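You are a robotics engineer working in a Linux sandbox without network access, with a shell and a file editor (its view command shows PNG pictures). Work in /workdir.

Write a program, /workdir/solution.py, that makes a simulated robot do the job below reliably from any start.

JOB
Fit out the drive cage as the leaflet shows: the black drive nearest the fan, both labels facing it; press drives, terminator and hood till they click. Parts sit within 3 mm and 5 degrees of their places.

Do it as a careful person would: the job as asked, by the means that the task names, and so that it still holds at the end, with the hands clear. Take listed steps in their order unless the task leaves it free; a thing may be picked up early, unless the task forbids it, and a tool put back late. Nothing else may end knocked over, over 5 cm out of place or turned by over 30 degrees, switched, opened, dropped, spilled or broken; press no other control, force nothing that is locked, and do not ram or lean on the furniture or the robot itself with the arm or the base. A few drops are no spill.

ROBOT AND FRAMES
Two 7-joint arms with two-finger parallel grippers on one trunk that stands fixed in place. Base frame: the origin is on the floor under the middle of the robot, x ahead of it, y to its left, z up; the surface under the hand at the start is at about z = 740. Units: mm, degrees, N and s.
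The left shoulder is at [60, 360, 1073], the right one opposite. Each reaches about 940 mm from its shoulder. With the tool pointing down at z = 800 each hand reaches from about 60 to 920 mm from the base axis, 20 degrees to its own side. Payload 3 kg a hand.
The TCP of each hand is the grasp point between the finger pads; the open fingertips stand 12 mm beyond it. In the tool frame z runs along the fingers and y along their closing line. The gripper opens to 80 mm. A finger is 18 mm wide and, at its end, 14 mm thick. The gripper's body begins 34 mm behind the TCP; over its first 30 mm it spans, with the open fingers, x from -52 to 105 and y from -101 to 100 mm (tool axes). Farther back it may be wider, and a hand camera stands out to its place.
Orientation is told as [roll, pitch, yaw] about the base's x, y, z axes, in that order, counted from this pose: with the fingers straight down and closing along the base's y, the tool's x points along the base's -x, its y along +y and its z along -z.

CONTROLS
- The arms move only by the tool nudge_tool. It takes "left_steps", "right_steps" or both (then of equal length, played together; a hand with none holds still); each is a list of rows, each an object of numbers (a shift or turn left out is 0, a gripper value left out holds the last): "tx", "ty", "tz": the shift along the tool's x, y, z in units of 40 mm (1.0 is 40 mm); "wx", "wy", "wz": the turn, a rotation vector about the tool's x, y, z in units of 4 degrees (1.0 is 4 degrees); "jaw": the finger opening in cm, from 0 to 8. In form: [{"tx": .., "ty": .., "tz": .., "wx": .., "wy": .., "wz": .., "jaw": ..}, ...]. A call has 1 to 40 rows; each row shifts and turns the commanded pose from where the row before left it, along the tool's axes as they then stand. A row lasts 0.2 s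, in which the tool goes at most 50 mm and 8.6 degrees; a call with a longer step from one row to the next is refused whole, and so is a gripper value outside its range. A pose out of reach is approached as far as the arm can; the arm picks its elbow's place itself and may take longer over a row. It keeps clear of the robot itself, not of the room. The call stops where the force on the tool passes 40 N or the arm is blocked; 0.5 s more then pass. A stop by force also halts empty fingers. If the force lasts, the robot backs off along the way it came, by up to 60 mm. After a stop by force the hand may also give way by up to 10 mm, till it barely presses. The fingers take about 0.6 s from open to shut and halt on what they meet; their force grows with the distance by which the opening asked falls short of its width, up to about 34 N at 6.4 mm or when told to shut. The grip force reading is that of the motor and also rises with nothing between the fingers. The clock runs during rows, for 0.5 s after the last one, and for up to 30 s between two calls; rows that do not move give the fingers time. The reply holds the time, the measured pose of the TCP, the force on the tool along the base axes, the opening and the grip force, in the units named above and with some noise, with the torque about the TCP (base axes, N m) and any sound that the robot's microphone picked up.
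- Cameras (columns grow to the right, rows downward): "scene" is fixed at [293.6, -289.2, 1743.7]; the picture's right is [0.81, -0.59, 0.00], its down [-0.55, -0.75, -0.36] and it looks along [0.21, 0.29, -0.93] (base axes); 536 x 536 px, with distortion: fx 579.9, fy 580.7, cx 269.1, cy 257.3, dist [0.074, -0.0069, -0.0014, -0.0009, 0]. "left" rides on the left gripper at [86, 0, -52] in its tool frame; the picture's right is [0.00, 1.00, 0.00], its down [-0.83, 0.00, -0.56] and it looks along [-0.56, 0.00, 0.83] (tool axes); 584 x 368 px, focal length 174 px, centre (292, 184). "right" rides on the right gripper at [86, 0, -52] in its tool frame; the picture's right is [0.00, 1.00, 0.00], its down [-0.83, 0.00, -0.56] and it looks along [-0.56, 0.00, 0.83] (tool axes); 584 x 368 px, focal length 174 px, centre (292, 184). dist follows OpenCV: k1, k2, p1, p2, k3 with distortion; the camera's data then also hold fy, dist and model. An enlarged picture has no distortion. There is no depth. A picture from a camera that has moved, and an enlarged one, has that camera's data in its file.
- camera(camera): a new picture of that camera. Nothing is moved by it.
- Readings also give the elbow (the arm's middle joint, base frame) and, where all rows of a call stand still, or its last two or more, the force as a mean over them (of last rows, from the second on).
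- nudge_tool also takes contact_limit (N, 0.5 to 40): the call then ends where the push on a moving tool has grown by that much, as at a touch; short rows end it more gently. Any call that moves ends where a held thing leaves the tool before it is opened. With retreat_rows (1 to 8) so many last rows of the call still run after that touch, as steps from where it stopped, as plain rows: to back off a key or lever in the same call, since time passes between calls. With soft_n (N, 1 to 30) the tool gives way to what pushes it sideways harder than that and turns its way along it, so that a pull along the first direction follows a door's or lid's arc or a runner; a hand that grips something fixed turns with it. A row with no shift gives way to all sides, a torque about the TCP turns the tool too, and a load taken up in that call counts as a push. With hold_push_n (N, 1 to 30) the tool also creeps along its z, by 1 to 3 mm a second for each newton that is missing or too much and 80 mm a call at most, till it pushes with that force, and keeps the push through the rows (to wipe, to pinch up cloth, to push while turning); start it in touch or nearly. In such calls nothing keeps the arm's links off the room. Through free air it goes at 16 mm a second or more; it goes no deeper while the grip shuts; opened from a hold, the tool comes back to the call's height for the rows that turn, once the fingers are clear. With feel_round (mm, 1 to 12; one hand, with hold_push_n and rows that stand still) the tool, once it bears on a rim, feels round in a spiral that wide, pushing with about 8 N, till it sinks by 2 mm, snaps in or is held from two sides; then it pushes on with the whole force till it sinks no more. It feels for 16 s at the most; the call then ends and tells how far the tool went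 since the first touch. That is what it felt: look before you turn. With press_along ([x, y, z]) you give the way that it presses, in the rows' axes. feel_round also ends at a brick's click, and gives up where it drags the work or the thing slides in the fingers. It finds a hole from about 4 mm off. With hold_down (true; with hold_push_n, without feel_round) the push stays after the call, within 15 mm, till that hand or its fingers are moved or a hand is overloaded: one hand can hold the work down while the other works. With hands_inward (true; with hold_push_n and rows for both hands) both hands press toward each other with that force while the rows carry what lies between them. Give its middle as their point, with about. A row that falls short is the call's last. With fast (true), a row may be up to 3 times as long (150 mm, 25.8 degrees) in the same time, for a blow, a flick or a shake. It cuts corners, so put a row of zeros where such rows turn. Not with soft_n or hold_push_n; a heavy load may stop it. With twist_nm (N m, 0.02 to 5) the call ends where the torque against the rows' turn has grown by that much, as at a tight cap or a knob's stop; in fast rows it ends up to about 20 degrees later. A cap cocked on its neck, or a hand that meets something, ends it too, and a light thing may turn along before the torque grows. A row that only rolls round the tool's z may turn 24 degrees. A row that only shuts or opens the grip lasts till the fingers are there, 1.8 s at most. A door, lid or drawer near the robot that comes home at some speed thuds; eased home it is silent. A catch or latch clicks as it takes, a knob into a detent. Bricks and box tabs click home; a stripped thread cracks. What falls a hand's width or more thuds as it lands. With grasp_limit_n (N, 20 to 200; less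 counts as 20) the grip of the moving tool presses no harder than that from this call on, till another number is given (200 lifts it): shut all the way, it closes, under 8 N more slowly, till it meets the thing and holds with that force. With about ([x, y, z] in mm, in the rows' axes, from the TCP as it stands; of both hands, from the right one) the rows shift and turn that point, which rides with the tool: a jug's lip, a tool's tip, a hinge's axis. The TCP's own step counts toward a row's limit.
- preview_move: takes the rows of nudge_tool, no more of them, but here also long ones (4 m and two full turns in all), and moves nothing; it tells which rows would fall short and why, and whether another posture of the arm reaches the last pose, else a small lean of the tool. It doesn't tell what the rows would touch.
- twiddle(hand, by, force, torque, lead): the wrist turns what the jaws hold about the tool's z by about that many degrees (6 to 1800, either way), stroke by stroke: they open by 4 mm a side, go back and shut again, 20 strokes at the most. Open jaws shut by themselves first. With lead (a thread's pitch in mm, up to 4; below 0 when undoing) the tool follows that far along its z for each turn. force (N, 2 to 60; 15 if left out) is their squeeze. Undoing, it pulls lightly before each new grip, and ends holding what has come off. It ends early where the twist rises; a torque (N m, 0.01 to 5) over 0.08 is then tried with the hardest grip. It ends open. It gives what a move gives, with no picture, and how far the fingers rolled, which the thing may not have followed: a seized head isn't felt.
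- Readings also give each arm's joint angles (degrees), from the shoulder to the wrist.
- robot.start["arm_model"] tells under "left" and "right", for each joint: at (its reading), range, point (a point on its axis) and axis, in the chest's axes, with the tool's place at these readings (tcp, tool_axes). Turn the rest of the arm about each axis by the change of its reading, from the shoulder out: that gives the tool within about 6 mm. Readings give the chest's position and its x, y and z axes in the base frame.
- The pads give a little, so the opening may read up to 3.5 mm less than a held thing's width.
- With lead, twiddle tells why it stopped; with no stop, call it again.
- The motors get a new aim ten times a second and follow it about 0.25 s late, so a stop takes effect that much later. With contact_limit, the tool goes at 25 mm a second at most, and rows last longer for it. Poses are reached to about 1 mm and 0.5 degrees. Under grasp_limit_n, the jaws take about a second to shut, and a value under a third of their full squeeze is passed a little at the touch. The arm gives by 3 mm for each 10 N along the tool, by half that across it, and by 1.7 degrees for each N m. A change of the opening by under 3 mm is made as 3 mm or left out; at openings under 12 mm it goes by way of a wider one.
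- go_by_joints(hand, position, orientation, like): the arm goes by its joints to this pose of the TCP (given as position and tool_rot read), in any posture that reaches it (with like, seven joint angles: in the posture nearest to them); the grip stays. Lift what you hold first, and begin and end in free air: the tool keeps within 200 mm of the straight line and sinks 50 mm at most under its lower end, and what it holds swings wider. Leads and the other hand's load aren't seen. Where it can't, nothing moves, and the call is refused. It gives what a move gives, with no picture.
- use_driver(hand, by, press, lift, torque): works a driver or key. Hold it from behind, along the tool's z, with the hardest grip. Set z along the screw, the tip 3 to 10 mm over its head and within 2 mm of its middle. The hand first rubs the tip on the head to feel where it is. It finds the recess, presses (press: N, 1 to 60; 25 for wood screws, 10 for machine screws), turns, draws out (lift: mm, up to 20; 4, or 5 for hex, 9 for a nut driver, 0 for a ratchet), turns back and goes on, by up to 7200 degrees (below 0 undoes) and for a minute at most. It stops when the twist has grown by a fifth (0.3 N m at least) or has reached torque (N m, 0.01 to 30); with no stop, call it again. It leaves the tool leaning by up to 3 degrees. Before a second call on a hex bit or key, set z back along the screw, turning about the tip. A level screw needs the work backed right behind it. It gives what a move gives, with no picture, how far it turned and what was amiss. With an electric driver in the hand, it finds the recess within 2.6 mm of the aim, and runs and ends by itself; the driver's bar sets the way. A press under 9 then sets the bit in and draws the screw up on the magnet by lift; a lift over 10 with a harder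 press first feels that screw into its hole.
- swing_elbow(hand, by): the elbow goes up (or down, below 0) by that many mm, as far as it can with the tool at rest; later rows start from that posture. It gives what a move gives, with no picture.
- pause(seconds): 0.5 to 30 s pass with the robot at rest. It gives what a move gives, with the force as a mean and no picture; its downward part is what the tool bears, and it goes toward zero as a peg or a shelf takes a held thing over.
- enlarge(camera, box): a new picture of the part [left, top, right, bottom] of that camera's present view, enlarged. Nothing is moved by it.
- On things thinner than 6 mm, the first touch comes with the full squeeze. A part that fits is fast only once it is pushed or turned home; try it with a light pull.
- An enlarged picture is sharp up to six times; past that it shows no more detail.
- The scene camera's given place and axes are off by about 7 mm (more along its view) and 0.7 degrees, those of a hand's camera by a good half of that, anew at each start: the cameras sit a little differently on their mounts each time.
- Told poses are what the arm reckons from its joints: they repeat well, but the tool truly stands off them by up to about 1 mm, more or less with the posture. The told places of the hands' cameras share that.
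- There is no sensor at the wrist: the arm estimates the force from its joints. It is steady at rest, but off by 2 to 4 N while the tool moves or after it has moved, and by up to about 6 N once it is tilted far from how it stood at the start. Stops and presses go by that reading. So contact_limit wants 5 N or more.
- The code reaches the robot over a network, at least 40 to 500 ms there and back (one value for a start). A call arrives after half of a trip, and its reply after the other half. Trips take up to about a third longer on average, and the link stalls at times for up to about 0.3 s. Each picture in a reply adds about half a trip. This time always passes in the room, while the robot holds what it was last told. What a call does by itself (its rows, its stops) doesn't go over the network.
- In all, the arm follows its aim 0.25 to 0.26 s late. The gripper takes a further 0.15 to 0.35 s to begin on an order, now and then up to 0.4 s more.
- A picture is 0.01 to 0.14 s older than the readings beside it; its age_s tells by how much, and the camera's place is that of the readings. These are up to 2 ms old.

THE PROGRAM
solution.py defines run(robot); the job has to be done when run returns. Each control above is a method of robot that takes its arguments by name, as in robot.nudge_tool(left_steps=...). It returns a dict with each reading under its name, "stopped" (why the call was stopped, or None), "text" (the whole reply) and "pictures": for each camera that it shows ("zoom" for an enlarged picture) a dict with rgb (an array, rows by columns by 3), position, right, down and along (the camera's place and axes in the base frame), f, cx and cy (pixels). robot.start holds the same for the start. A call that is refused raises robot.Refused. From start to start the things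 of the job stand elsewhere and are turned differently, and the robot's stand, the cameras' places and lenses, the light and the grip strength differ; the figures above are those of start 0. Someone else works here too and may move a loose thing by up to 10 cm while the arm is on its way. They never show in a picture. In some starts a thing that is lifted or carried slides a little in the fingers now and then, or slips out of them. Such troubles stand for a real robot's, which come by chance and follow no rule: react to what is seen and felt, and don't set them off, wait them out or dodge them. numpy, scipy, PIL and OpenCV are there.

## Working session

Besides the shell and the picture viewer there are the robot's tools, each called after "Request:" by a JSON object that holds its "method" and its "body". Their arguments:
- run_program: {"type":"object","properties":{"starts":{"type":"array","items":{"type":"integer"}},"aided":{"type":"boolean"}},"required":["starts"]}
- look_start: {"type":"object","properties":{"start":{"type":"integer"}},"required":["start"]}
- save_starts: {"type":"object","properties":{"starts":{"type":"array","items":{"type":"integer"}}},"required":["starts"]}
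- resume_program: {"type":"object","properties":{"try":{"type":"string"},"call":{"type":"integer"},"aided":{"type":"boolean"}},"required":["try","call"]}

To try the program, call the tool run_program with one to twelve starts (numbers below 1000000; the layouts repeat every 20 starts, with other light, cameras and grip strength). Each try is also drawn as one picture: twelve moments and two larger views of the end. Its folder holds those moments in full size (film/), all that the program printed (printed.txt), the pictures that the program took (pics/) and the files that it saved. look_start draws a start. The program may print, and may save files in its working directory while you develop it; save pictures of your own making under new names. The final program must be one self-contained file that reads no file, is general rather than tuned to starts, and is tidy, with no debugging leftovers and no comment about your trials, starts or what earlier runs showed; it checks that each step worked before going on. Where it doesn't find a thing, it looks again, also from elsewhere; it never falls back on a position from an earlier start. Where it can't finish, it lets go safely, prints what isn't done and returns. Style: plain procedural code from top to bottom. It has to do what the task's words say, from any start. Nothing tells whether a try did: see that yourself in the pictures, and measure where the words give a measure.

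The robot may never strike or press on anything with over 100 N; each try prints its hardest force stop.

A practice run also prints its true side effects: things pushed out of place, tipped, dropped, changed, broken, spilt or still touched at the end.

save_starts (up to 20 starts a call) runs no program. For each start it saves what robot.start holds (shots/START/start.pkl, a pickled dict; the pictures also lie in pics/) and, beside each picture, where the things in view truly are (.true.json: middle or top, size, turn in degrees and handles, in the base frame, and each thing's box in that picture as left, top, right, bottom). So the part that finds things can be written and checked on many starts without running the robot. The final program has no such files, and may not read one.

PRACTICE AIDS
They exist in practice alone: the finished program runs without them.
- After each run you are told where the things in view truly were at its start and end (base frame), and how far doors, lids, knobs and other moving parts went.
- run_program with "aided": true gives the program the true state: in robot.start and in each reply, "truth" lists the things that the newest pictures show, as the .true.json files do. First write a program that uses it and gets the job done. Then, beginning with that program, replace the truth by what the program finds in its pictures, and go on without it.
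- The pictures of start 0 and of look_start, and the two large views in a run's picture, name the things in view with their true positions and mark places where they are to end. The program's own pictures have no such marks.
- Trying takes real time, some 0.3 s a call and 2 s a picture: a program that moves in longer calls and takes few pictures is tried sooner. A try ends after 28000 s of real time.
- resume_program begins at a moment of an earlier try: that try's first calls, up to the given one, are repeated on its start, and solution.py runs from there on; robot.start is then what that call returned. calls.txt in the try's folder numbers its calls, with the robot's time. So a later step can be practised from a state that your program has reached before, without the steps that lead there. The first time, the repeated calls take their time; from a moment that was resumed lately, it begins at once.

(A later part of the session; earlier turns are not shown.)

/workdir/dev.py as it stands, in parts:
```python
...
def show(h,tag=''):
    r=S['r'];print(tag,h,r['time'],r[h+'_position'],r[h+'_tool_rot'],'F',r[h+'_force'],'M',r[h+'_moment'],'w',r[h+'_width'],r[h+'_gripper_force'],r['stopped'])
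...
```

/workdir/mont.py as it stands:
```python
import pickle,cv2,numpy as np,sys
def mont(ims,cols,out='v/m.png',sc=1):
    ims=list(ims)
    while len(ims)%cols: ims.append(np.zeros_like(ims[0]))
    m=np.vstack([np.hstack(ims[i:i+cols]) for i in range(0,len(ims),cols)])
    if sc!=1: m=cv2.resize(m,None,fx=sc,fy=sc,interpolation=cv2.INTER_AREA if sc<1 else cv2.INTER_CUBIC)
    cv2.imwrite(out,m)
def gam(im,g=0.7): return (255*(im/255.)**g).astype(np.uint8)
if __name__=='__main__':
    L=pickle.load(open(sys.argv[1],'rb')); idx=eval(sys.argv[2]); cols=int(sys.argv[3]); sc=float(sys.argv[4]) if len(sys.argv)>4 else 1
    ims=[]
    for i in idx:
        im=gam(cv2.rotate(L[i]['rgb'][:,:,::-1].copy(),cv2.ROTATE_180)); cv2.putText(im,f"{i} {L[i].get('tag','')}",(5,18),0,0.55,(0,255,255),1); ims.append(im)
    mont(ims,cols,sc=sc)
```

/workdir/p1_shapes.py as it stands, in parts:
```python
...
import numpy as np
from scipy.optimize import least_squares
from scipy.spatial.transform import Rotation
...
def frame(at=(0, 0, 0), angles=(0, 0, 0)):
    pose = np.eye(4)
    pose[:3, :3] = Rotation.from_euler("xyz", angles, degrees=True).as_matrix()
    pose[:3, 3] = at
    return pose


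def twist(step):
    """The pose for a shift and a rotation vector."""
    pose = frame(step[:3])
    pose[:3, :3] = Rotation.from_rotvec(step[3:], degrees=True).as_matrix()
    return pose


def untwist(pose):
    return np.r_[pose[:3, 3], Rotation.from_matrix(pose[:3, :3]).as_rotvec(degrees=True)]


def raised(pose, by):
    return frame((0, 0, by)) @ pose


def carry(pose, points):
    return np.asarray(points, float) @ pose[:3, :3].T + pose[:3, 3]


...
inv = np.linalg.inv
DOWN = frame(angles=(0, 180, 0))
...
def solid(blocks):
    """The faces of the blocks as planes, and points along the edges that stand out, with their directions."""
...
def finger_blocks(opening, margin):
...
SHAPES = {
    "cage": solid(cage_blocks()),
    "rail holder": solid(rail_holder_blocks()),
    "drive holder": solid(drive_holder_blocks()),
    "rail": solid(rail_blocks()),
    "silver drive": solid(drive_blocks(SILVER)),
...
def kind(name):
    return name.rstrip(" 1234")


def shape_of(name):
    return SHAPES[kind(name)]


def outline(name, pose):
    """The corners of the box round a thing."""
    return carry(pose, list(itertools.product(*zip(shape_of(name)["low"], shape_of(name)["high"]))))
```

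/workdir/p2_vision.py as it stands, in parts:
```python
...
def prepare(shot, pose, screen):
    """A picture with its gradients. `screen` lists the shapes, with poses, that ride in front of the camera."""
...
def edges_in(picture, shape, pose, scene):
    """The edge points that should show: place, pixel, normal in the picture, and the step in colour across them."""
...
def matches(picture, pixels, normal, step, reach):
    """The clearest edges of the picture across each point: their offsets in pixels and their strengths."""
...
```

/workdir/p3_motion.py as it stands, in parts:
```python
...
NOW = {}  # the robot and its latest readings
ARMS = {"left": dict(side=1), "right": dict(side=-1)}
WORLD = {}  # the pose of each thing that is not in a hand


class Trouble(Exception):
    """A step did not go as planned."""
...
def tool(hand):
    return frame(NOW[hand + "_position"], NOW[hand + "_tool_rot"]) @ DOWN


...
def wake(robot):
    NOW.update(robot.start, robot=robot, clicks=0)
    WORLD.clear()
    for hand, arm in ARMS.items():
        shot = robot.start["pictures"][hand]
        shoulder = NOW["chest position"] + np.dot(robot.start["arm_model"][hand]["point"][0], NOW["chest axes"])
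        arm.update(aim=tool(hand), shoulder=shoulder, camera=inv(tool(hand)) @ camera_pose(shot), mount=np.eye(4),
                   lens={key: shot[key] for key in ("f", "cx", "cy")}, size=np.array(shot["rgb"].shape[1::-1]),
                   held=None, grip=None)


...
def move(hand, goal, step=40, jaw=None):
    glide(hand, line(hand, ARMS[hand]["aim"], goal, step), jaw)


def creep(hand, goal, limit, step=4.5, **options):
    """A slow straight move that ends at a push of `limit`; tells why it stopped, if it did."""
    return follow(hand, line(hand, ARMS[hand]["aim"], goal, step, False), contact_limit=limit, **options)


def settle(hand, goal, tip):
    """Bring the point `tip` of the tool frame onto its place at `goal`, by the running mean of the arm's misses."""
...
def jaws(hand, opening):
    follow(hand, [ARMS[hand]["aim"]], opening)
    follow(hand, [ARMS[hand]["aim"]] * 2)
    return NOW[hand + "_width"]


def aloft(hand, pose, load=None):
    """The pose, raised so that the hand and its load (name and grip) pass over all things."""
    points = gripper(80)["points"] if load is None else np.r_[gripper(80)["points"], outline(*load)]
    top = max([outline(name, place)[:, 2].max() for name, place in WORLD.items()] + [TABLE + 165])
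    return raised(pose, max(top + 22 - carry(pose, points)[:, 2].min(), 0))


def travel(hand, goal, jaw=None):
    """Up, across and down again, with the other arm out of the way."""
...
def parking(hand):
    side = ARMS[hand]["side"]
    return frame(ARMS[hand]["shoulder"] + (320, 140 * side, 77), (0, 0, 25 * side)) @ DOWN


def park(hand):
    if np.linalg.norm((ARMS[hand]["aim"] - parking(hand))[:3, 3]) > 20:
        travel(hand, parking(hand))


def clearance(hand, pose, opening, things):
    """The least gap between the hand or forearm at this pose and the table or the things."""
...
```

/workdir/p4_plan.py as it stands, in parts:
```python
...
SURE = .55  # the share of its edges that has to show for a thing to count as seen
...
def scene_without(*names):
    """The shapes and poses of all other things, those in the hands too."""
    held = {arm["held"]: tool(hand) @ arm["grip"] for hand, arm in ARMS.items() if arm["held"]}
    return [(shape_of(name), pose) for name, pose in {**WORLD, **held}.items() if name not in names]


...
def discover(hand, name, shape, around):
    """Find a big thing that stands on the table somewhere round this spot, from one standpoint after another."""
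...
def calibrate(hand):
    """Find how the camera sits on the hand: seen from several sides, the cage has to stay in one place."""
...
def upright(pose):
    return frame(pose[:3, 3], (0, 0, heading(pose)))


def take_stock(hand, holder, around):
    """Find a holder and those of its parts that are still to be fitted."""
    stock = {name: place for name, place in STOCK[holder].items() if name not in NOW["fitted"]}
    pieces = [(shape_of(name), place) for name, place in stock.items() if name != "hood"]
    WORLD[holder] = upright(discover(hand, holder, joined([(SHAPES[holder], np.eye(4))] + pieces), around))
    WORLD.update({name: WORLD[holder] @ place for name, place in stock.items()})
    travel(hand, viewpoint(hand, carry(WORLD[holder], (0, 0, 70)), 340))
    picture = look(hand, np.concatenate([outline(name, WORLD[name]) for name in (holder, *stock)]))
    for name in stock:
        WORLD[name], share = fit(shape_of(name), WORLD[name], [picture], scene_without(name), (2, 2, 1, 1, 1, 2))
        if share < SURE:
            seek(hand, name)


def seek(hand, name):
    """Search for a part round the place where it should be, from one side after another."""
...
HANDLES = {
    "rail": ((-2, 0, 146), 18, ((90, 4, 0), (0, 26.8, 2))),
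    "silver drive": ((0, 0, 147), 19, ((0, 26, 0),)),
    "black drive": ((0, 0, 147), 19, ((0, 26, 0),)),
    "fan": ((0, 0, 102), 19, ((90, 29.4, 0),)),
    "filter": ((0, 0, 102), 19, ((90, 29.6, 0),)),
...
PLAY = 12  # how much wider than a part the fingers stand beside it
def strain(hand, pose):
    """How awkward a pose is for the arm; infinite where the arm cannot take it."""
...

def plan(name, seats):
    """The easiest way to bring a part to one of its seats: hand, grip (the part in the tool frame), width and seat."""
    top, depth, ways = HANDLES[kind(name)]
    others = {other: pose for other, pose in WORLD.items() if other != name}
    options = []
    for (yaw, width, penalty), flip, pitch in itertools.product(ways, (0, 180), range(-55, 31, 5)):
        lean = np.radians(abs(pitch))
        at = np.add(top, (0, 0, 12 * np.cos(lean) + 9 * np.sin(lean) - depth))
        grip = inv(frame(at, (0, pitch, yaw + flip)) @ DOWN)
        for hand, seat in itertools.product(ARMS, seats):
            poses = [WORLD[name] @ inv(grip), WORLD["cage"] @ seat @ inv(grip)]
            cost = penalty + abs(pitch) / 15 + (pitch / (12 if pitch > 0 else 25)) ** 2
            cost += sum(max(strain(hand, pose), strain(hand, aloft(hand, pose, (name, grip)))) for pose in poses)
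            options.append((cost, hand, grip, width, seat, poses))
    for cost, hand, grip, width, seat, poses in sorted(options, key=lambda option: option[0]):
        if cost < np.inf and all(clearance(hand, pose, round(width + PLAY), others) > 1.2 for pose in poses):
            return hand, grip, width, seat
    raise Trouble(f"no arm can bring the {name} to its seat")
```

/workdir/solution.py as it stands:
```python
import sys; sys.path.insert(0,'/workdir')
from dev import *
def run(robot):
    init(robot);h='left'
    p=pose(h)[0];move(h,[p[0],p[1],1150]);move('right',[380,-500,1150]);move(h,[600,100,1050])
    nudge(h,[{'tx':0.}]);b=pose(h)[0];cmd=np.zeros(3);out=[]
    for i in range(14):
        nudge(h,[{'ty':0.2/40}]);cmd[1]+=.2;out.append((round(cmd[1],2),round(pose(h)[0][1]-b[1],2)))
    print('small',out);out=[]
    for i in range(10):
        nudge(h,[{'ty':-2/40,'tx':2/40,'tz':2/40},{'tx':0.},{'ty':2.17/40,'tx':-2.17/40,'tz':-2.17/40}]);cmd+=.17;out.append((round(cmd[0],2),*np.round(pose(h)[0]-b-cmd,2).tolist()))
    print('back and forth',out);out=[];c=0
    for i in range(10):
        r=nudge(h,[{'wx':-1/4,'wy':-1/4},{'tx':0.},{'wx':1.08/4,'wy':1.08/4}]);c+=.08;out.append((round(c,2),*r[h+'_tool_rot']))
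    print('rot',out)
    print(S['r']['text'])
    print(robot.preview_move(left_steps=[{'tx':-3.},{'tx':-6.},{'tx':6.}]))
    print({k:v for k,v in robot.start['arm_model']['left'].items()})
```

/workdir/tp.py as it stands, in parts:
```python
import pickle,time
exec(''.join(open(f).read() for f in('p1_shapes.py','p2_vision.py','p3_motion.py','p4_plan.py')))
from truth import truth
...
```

```bash
cd /workdir && python3 - <<'EOF'
s=open('p4_plan.py').read()
a=s.index('def plan(name, seats):')
s=s[:a]+'''def plan(name, start, goal):
    """The easiest way to bring a part from one pose to another, or None; the grip is its pose in the tool frame."""
    top, depth, ways = HANDLES[kind(name)]
    others = {other: pose for other, pose in WORLD.items() if other != name}
    options = []
    for (yaw, width, penalty), flip, pitch in itertools.product(ways, (0, 180), range(-40, 16, 5)):
        lean = np.radians(abs(pitch))
        at = np.add(top, (0, 0, 12 * np.cos(lean) + 9 * np.sin(lean) - depth))
        grip = inv(frame(at, (0, pitch, yaw + flip)) @ DOWN)
        poses = [start @ inv(grip), goal @ inv(grip)]
        ends = [(pose, aloft(pose, (name, grip))) for pose in poses]
        for hand in ARMS:
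            cost = penalty + abs(pitch) / 15 + (pitch / (12 if pitch > 0 else 25)) ** 2
            cost += sum(max(strain(hand, low), strain(hand, high)) for low, high in ends)
            options.append((dict(cost=cost, hand=hand, grip=grip, width=width), poses))
    for way, poses in sorted(options, key=lambda option: option[0]["cost"]):
        if way["cost"] < np.inf and all(clearance(way["hand"], pose, round(way["width"] + PLAY), others) > 1.2
                                        for pose in poses):
            return way
    return None


def cost_of(name, start, goal):
    return (plan(name, start, goal) or dict(cost=100))["cost"]
'''
s=s.replace('aloft(hand, ','aloft(')
s=s.replace('if name not in NOW["fitted"]}','if name not in FITTED}')
open('p4_plan.py','w').write(s)
s=open('p3_motion.py').read()
s=s.replace('aloft(hand, ','aloft(')
s=s.replace('''WORLD = {}  # the pose of each thing that is not in a hand
''','''WORLD = {}  # the pose of each thing that is not in a hand
FITTED = {}  # the seat, in the cage's frame, of each part that has been put in
''').replace("    WORLD.clear()\n","    WORLD.clear()\n    FITTED.clear()\n")
open('p3_motion.py','w').write(s)
EOF
cat > p5_job.py <<'EOF'


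# ------------------------------------------------------------------------------------------------ job

RAIL_SEATS = [frame((x, y, 19.3), (0, 0, 180 * (x > 0))) for x in (-51.1, 51.1) for y in (-25, 25)]
SEATS = {"silver drive": frame((0, 25, 19.3)), "black drive": frame((0, -25, 19.3)), "fan": frame((0, -67.45, 44.7)),
         "filter": frame((0, -86.8, 44.7)), "terminator": frame((108.2, -87, 21.5)), "hood": frame((0, 0, 136.8))}
RISE = {"rail": 126, "silver drive": 146, "black drive": 146, "fan": 101, "filter": 101, "terminator": 9, "hood": 31}
CLICKS = ("silver drive", "black drive", "terminator", "hood")
RELAYS = {"fan": [frame((55, y, 9.6)) for y in (-13, -75)],
          "terminator": [frame((x, -50.3, 31.4), (0, 0, yaw)) for x in (52, 66) for yaw in (90, -90)]}


def place_cage(pose):
    WORLD.update({name: pose @ seat for name, seat in FITTED.items()}, cage=pose)


def pick(name, goal):
    """Take a part in a way that suits its goal; gives the hand and the width between its pads."""
    for _ in range(6):
        way = plan(name, WORLD[name], goal)
        if way is None:
            raise Trouble(f"no arm can bring the {name} to its place")
        hand, grip, before = way["hand"], way["grip"], WORLD[name]
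        travel(hand, raised(before @ inv(grip), 45), way["width"] + PLAY)
        picture = look(hand, outline(name, before))
        seen, share = fit(shape_of(name), before, [picture], scene_without(name), (2.5, 2.5, 1, 1, 1, 2))
        if share < SURE:
            seek(hand, name)
            continue
        WORLD[name] = seen
        if np.linalg.norm(outline(name, seen) - outline(name, before), axis=1).max() > 7:
            continue
        grasp = seen @ inv(grip)
        move(hand, raised(grasp, 24))
        settle(hand, raised(grasp, 24), (0, 0, 0))
        if creep(hand, raised(ARMS[hand]["aim"], -24), 8):
            move(hand, raised(grasp, 45))
            continue
        settle(hand, grasp, (0, 0, 0))
        loose = untwist(inv(tool(hand)) @ seen @ inv(grip)) * (1, 0, 1, 0, 1, 0)
        if -4 < jaws(hand, 0) - way["width"] < 2 and NOW[hand + "_width"] > .5:
            ARMS[hand].update(held=name, grip=twist(loose) @ grip, width=way["width"])
            del WORLD[name]
            move(hand, raised(ARMS[hand]["aim"], 45), 10)
            return hand
        jaws(hand, way["width"] + PLAY)
        move(hand, raised(grasp, 45), 10)
    raise Trouble(f"the {name} could not be taken")


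def measure(hand, base, seat):
    """Find the held part and the thing that is to take it, in one picture."""
    arm = ARMS[hand]
    name, part = arm["held"], tool(hand) @ arm["grip"]
    mouth = outline(name, WORLD[base] @ seat)
    picture = look(hand, np.r_[outline(name, part), mouth + (25, 25, 0), mouth - (25, 25, 0)])
    part, share = fit(shape_of(name), part, [picture], scene_without(name), (1.5, .7, 1, .3, 2, .7), tool(hand))
    if share < SURE - .1:
        raise Trouble(f"the {name} does not show in the hand")
    arm["grip"] = inv(tool(hand)) @ part
    pose, share = fit(SHAPES[base], upright(WORLD[base]), [picture], scene_without(base), (2, 2, .5, .15, .15, .7))
    if share < SURE - .1:
        raise Trouble(f"the {base} does not show")
    WORLD[base] = pose
    place_cage(WORLD["cage"])


def align(hand, base, seat):
    """Bring the held part to just above the mouth of its seat."""
    arm = ARMS[hand]
    over = raised(seat, RISE[kind(arm["held"])] + 6)
    for _ in range(4):
        measure(hand, base, seat)
        goal, tip = WORLD[base] @ over @ inv(arm["grip"]), arm["grip"][:3, 3]
        miss = np.linalg.norm(outline(arm["held"], goal @ arm["grip"]) - outline(arm["held"], tool(hand) @ arm["grip"]), axis=1).max()
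        drop = carry(tool(hand), tip)[2] - carry(goal, tip)[2]
        if drop > 4:
            move(hand, raised(goal, drop))
            if creep(hand, goal, 8):
                raise Trouble(f"the {arm['held']} met something above its seat")
        elif miss > 1.2:
            move(hand, goal)
        settle(hand, goal, tip)
        if miss < 2:
            return


def height_left(hand, base, seat):
    return (inv(WORLD[base] @ seat) @ tool(hand) @ ARMS[hand]["grip"])[2, 3]


def insert(hand, base, seat):
    """Lower the held part into its seat, trying again where it catches."""
    arm = ARMS[hand]
    name = arm["held"]
    travel(hand, aloft(WORLD[base] @ seat @ inv(arm["grip"]), (name, arm["grip"])))
    for offset in ((0, 0), (0, 0), (.8, 0), (-.8, 0), (0, .8), (0, -.8)):
        align(hand, base, seat @ frame((*offset, 0)))
        top = arm["aim"]
        creep(hand, raised(arm["aim"], -height_left(hand, base, seat) - 4), 7)
        if height_left(hand, base, seat) < (9 if name in CLICKS else 2.5):
            break
        move(hand, top, 8)
    else:
        raise Trouble(f"the {name} catches on its way in")
    if name in CLICKS and base == "cage":
        creep(hand, raised(arm["aim"], -height_left(hand, base, seat) - 14), 30, 2)


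def release(hand):
    arm = ARMS[hand]
    WORLD[arm["held"]] = tool(hand) @ arm["grip"]
    arm["held"] = None
    jaws(hand, arm["width"] + PLAY)
    move(hand, raised(arm["aim"], 45), 10)


def check(hand, name, seat):
    """How far the part is from its seat, as seen from where the hand stands: shift and turn in the seat's frame."""
    shape = shape_of(name)
    FITTED[name] = seat
    place_cage(WORLD["cage"])
    top = outline(name, WORLD[name])[1::2]
    picture = look(hand, np.r_[top + (30, 30, 10), top - (30, 30, 40)])
    pose, share = fit(SHAPES["cage"], upright(WORLD["cage"]), [picture], scene_without("cage"), (2, 2, .5, .15, .15, .7))
    if share > SURE - .1:
        place_cage(pose)
    seen, share = fit(shape, WORLD[name], [picture], scene_without(name), (.5, .5, 4, .3, .3, .7))
    return untwist(inv(WORLD[name]) @ seen), share


def install(name, seat):
    if plan(name, WORLD[name], WORLD["cage"] @ seat) is None and name in RELAYS:
        spot = min(RELAYS[name], key=lambda spot: cost_of(name, WORLD[name], WORLD["rail holder"] @ spot)
                   + cost_of(name, WORLD["rail holder"] @ spot, WORLD["cage"] @ seat))
        hand = pick(name, WORLD["rail holder"] @ spot)
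        insert(hand, "rail holder", spot)
        release(hand)
    hand = pick(name, WORLD["cage"] @ seat)
    insert(hand, "cage", seat)
    release(hand)
    check(hand, name, seat)


def survey():
    """Find the cage and the holders, and calibrate both cameras."""
    for hand, arm in ARMS.items():
        move(hand, raised(arm["aim"], max(parking(hand)[2, 3] - arm["aim"][2, 3], 0)))
    for hand, holder in (("right", "drive holder"), ("left", "rail holder")):
        if "cage" not in WORLD:
            WORLD["cage"] = upright(discover(hand, "cage", SHAPES["cage"], (650, 0)))
        calibrate(hand)
        take_stock(hand, holder, WORLD["cage"][:2, 3] + (-20, 280 * ARMS[hand]["side"]))


def run(robot):
    wake(robot)
    survey()
    rails = [f"rail {i}" for i in (1, 2, 3, 4)]
    costs = np.array([[cost_of(name, WORLD[name], WORLD["cage"] @ seat) for seat in RAIL_SEATS] for name in rails])
    steps = [(rails[i], RAIL_SEATS[j]) for i, j in zip(*linear_sum_assignment((costs + 1) ** 2))]
    for name, seat in steps + list(SEATS.items()):
        if name == "hood":
            seat = min((seat, seat @ frame(angles=(0, 0, 180))), key=lambda s: cost_of(name, WORLD[name], WORLD["cage"] @ s))
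        install(name, seat)
    for hand in ARMS:
        park(hand)
EOF
sed -i 's/^from scipy.optimize import least_squares/from scipy.optimize import least_squares, linear_sum_assignment/' p1_shapes.py
cat > debug.py <<'EOF'


# ================================================================== DEBUG HOOKS (dev builds only)
import os, pickle, sys, time, traceback, copy
DBG = dict(n=0, calls=0, log=open("log.txt", "w"), fits=[], t0=time.time(), pics={}, mute=0)
np.set_printoptions(precision=2, suppress=True, linewidth=200)
def L(*a):
    print(f"[{DBG['calls']:3d} {NOW.get('time', 0):5.0f}]", *a, file=DBG["log"], flush=True)
_call, _fit, _look, _run = call, fit, look, run
def call(control, **k):
    r = _call(control, **k); DBG["calls"] += 1
    if control == "nudge_tool":
        h = "left" if "left_steps" in k else "right"
        extra = {x: r[x] for x in r if not x.startswith(("left", "right", "chest")) and x not in ("time", "text", "pictures", "truth", "stopped")}
        if r["stopped"] or extra or "contact_limit" in k or "hold_push_n" in k:
            L("  nudge", h, len(k[h + "_steps"]), {a: b for a, b in k.items() if "steps" not in a}, "F", r[h + "_force"], "M", r[h + "_moment"], "w", r[h + "_width"], "z", r[h + "_position"][2], (r["stopped"] or "")[:110], extra or "")
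    return r
def look(hand, points=None):
    p = _look(hand, points); DBG["n"] += 1; p["n"] = DBG["n"]
    DBG["pics"][p["n"]] = {k: v for k, v in p.items() if k not in ("slopes", "screen")} | dict(tool=tool(hand), width=NOW[hand + "_width"], hand=hand, truth=NOW.get("truth"), mount=ARMS[hand]["mount"])
    return p
def _name(shape):
    return next((k for k, s in SHAPES.items() if s is shape), "set")
def fit(shape, guess, pictures, scene, spread, axes=None):
    pose, share = _fit(shape, guess, pictures, scene, spread, axes)
    ax = axes if axes is not None else guess @ frame((shape["low"] + shape["high"]) / 2)
    who = sys._getframe(1).f_code.co_name
    if not DBG["mute"]:
        L(f"  fit#{len(DBG['fits'])} {who} {_name(shape)} pic{pictures[0].get('n')} f={pictures[0]['f']:.0f} share={share:.2f} d=", untwist(inv(ax) @ pose @ inv(guess) @ ax))
        DBG["fits"].append(dict(name=_name(shape), guess=guess, pose=pose, share=share, pics=[p.get("n") for p in pictures], scene=[(_name(s), p) for s, p in scene], spread=spread, axes=axes, who=who))
    return pose, share
def _trace(fname, show=lambda *a, **k: "", after=None, mute=0):
    f = globals()[fname]
    def g(*a, **k):
        if show is not None: L(fname, show(*a, **k))
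        DBG["mute"] += mute
        try: r = f(*a, **k)
        except Trouble as e:
            L("TROUBLE in", fname, e); raise
        finally: DBG["mute"] -= mute
        if after: L(" ", fname, "->", after(r, *a, **k))
        return r
    globals()[fname] = g
def _st(p): return np.r_[p[:3, 3], Rotation.from_matrix(p[:3, :3]).as_euler("xyz", degrees=True)]
exec(open("/workdir/hooks.py").read())
def run(robot):
    try:
        if os.path.exists("/workdir/RESUME"):
            exec(open("/workdir/RESUME").read(), globals(), dict(robot=robot))
        else:
            _run(robot)
    except Exception:
        L(traceback.format_exc()); print(traceback.format_exc()[-400:])
    finally:
        for p in DBG["pics"].values(): p["rgb"] = cv2.imencode(".png", p["rgb"])[1]
        pickle.dump(dict(pics=DBG["pics"], fits=DBG["fits"]), open("dbg.pkl", "wb"))
        L("end real", round(time.time() - DBG["t0"]), "clicks", NOW.get("clicks"))
        print("real s", round(time.time() - DBG["t0"]), "pics", DBG["n"], "clicks", NOW.get("clicks"))
EOF
cat > hooks.py <<'EOF'
def _snap(tag):
    pickle.dump(copy.deepcopy(dict(ARMS=ARMS, WORLD=WORLD, FITTED=FITTED, clicks=NOW["clicks"])), open(f"state_{DBG['calls']}.pkl", "wb")); return tag
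_trace("best_match", None, lambda r, shape, g, *a, **k: (_name(shape), len(g), None if r[0] is None else _st(r[0]), round(r[1], 2)), 1)
_trace("calibrate", lambda h: h, lambda r, h: (untwist(ARMS[h]["mount"]), _st(WORLD["cage"])))
_trace("take_stock", lambda h, n, a: n)
_trace("seek", lambda h, n: n)
_trace("install", lambda n, *a: _snap("=========== " + n))
_trace("pick", lambda n, *a: n, lambda h, n, *a: (h, "w", NOW[h + "_width"], "F", NOW[h + "_force"], _st(inv(ARMS[h]["grip"]) @ DOWN), NOW[h + "_joint angles"]))
_trace("align", None, lambda r, h, b, s: ("part-seat", untwist(inv(WORLD[b] @ s) @ tool(h) @ ARMS[h]["grip"]), "F", NOW[h + "_force"], NOW[h + "_joint angles"]))
_trace("height_left", None, lambda r, h, b, s: untwist(inv(WORLD[b] @ s) @ tool(h) @ ARMS[h]["grip"]))
_trace("check", None, lambda r, *a: r)
EOF
cat > build.py <<'EOF'
import sys
src=''.join(open(f'/workdir/{f}').read() for f in('p1_shapes.py','p2_vision.py','p3_motion.py','p4_plan.py','p5_job.py'))
open('/workdir/main.py','w').write(src)
open('/workdir/solution.py','w').write(src+(open('/workdir/debug.py').read() if sys.argv[1]=='dev' else ''))
compile(open('/workdir/solution.py').read(),'solution.py','exec')
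EOF
cat > ov.py <<'EOF'
"""ov.py run fit-indices cols [scale]: overlay of logged fits"""
import pickle,sys,glob
from main import *
from mont import mont,gam
def load(run):
    d=glob.glob(f'/workdir/runs/{run}*')[0]
    return pickle.load(open(d+'/dbg.pkl','rb'))
def pic(D,n):
    p=D['pics'][n];shot=dict(rgb=cv2.imdecode(p['rgb'],1),f=p['f'],cx=p['centre'][0]+.5,cy=p['centre'][1]+.5)
    return dict(prepare(shot,p['pose'],[(solid(finger_blocks(max(p['width'],0),2)),p['tool'])]),n=n)
def scene(F): return [(SHAPES[n],p) for n,p in F['scene']]
def draw(pic,items,sc=1.5,text=''):
    im=cv2.resize(gam(pic['rgb'][:,:,::-1].copy()),None,fx=sc,fy=sc,interpolation=cv2.INTER_CUBIC)
    for shape,pose,scn in items:
        pts,px,n,step,w=edges_in(pic,shape,pose,scn)
        if not len(px): continue
        pl,st=matches(pic,px,n,step,5);ok=(st*np.exp(-.5*(pl/1.2)**2)).max(1)
        for p,o,ww in zip(px,ok,w):
            q=((p+.5)*sc-.5)
            cv2.circle(im,(int(q[0]*16),int(q[1]*16)),int(5+12*ww),(0,255,0) if o>.4 else (255,0,255),-1,cv2.LINE_AA,4)
    im=cv2.rotate(im,cv2.ROTATE_180);cv2.putText(im,text,(5,18),0,0.55,(0,255,255),1);return im
if __name__=='__main__':
    D=load(sys.argv[1]);ims=[];sc=float(sys.argv[4]) if len(sys.argv)>4 else 1.5
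    for g in eval(sys.argv[2]):
        if isinstance(g,str): ims.append(draw(pic(D,int(g)),[],sc,'pic'+g));continue
        Fs=[D['fits'][i] for i in np.atleast_1d(g)]
        for n in Fs[0]['pics']:
            ims.append(draw(pic(D,n),[(SHAPES[F['name']],F['pose'],scene(F)) for F in Fs if F['name']!='set'],sc,f"{g} pic{n} "+' '.join(f"{F['name']} {F['share']:.2f}" for F in Fs)))
    mont(ims,int(sys.argv[3]))
EOF
python3 build.py dev && python3 -c "import main"
```

```text
(no output)
```

Request:
{"method": "run_program", "body": {"starts": [17], "aided": true}}

```text
start 17: the program ran to its end; ended at 490 s after 330 calls; force stops 1, the hardest at 40 N; side effects: none; picture: runs/009_start17/film.png
truly, at the start (base frame, mm): drive cage middle [541.0, -72.0, 812.0], turned -98.0 degrees; guide rail middle [540.0, 270.0, 823.0], turned 88.0 degrees; guide rail middle [538.0, 218.0, 823.0], turned 88.0 degrees; guide rail middle [536.0, 166.0, 823.0], turned -92.0 degrees; guide rail middle [534.0, 114.0, 823.0], turned -92.0 degrees; fan cassette middle [451.0, 247.0, 801.0], turned -92.0 degrees; dust filter middle [447.0, 143.0, 801.0], turned -92.0 degrees; silver disk drive middle [618.0, -339.0, 828.0], turned -93.0 degrees; black disk drive middle [558.0, -335.0, 828.0], turned -93.0 degrees; terminator middle [489.0, -434.0, 771.0], turned -93.0 degrees; cage hood middle [436.0, -280.0, 775.0], turned 179.0 degrees; rail holder middle [499.0, 193.0, 762.0], turned -92.0 degrees; drive holder middle [532.0, -364.0, 765.0], turned -93.0 degrees; drive cage leaflet middle [851.0, -72.0, 873.0], turned -81.0 degrees
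truly, at the end (base frame, mm): drive cage middle [541.0, -72.0, 812.0], turned -98.0 degrees; guide rail middle [559.0, 2.0, 833.0], turned 82.0 degrees; guide rail middle [608.0, -5.0, 833.0], turned 82.0 degrees; guide rail middle [544.0, -99.0, 833.0], turned -98.0 degrees; guide rail middle [593.0, -107.0, 833.0], turned -98.0 degrees; fan cassette middle [509.0, -43.0, 836.0], turned -98.0 degrees; dust filter middle [447.0, 143.0, 801.0], turned -92.0 degrees; silver disk drive middle [601.0, -56.0, 830.0], turned -98.0 degrees; black disk drive middle [551.0, -49.0, 830.0], turned -98.0 degrees; terminator middle [489.0, -434.0, 771.0], turned -93.0 degrees; cage hood middle [436.0, -280.0, 775.0], turned 179.0 degrees; rail holder middle [499.0, 193.0, 762.0], turned -92.0 degrees

  File "solution.py", line 964, in g
    try: r = f(*a, **k)
             ~^^^^^^^^^
  File "solution.py", line 899, in install
    hand = pick(name, WORLD["cage"] @ seat)
  File "solution.py", line 964, in g
    try: r = f(*a, **k)
             ~^^^^^^^^^
  File "solution.py", line 808, in pick
    raise Trouble(f"the {name} could not be taken")
<run_path>.Trouble: the filter could not be taken

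real s 470 pics 82 clicks 0
```

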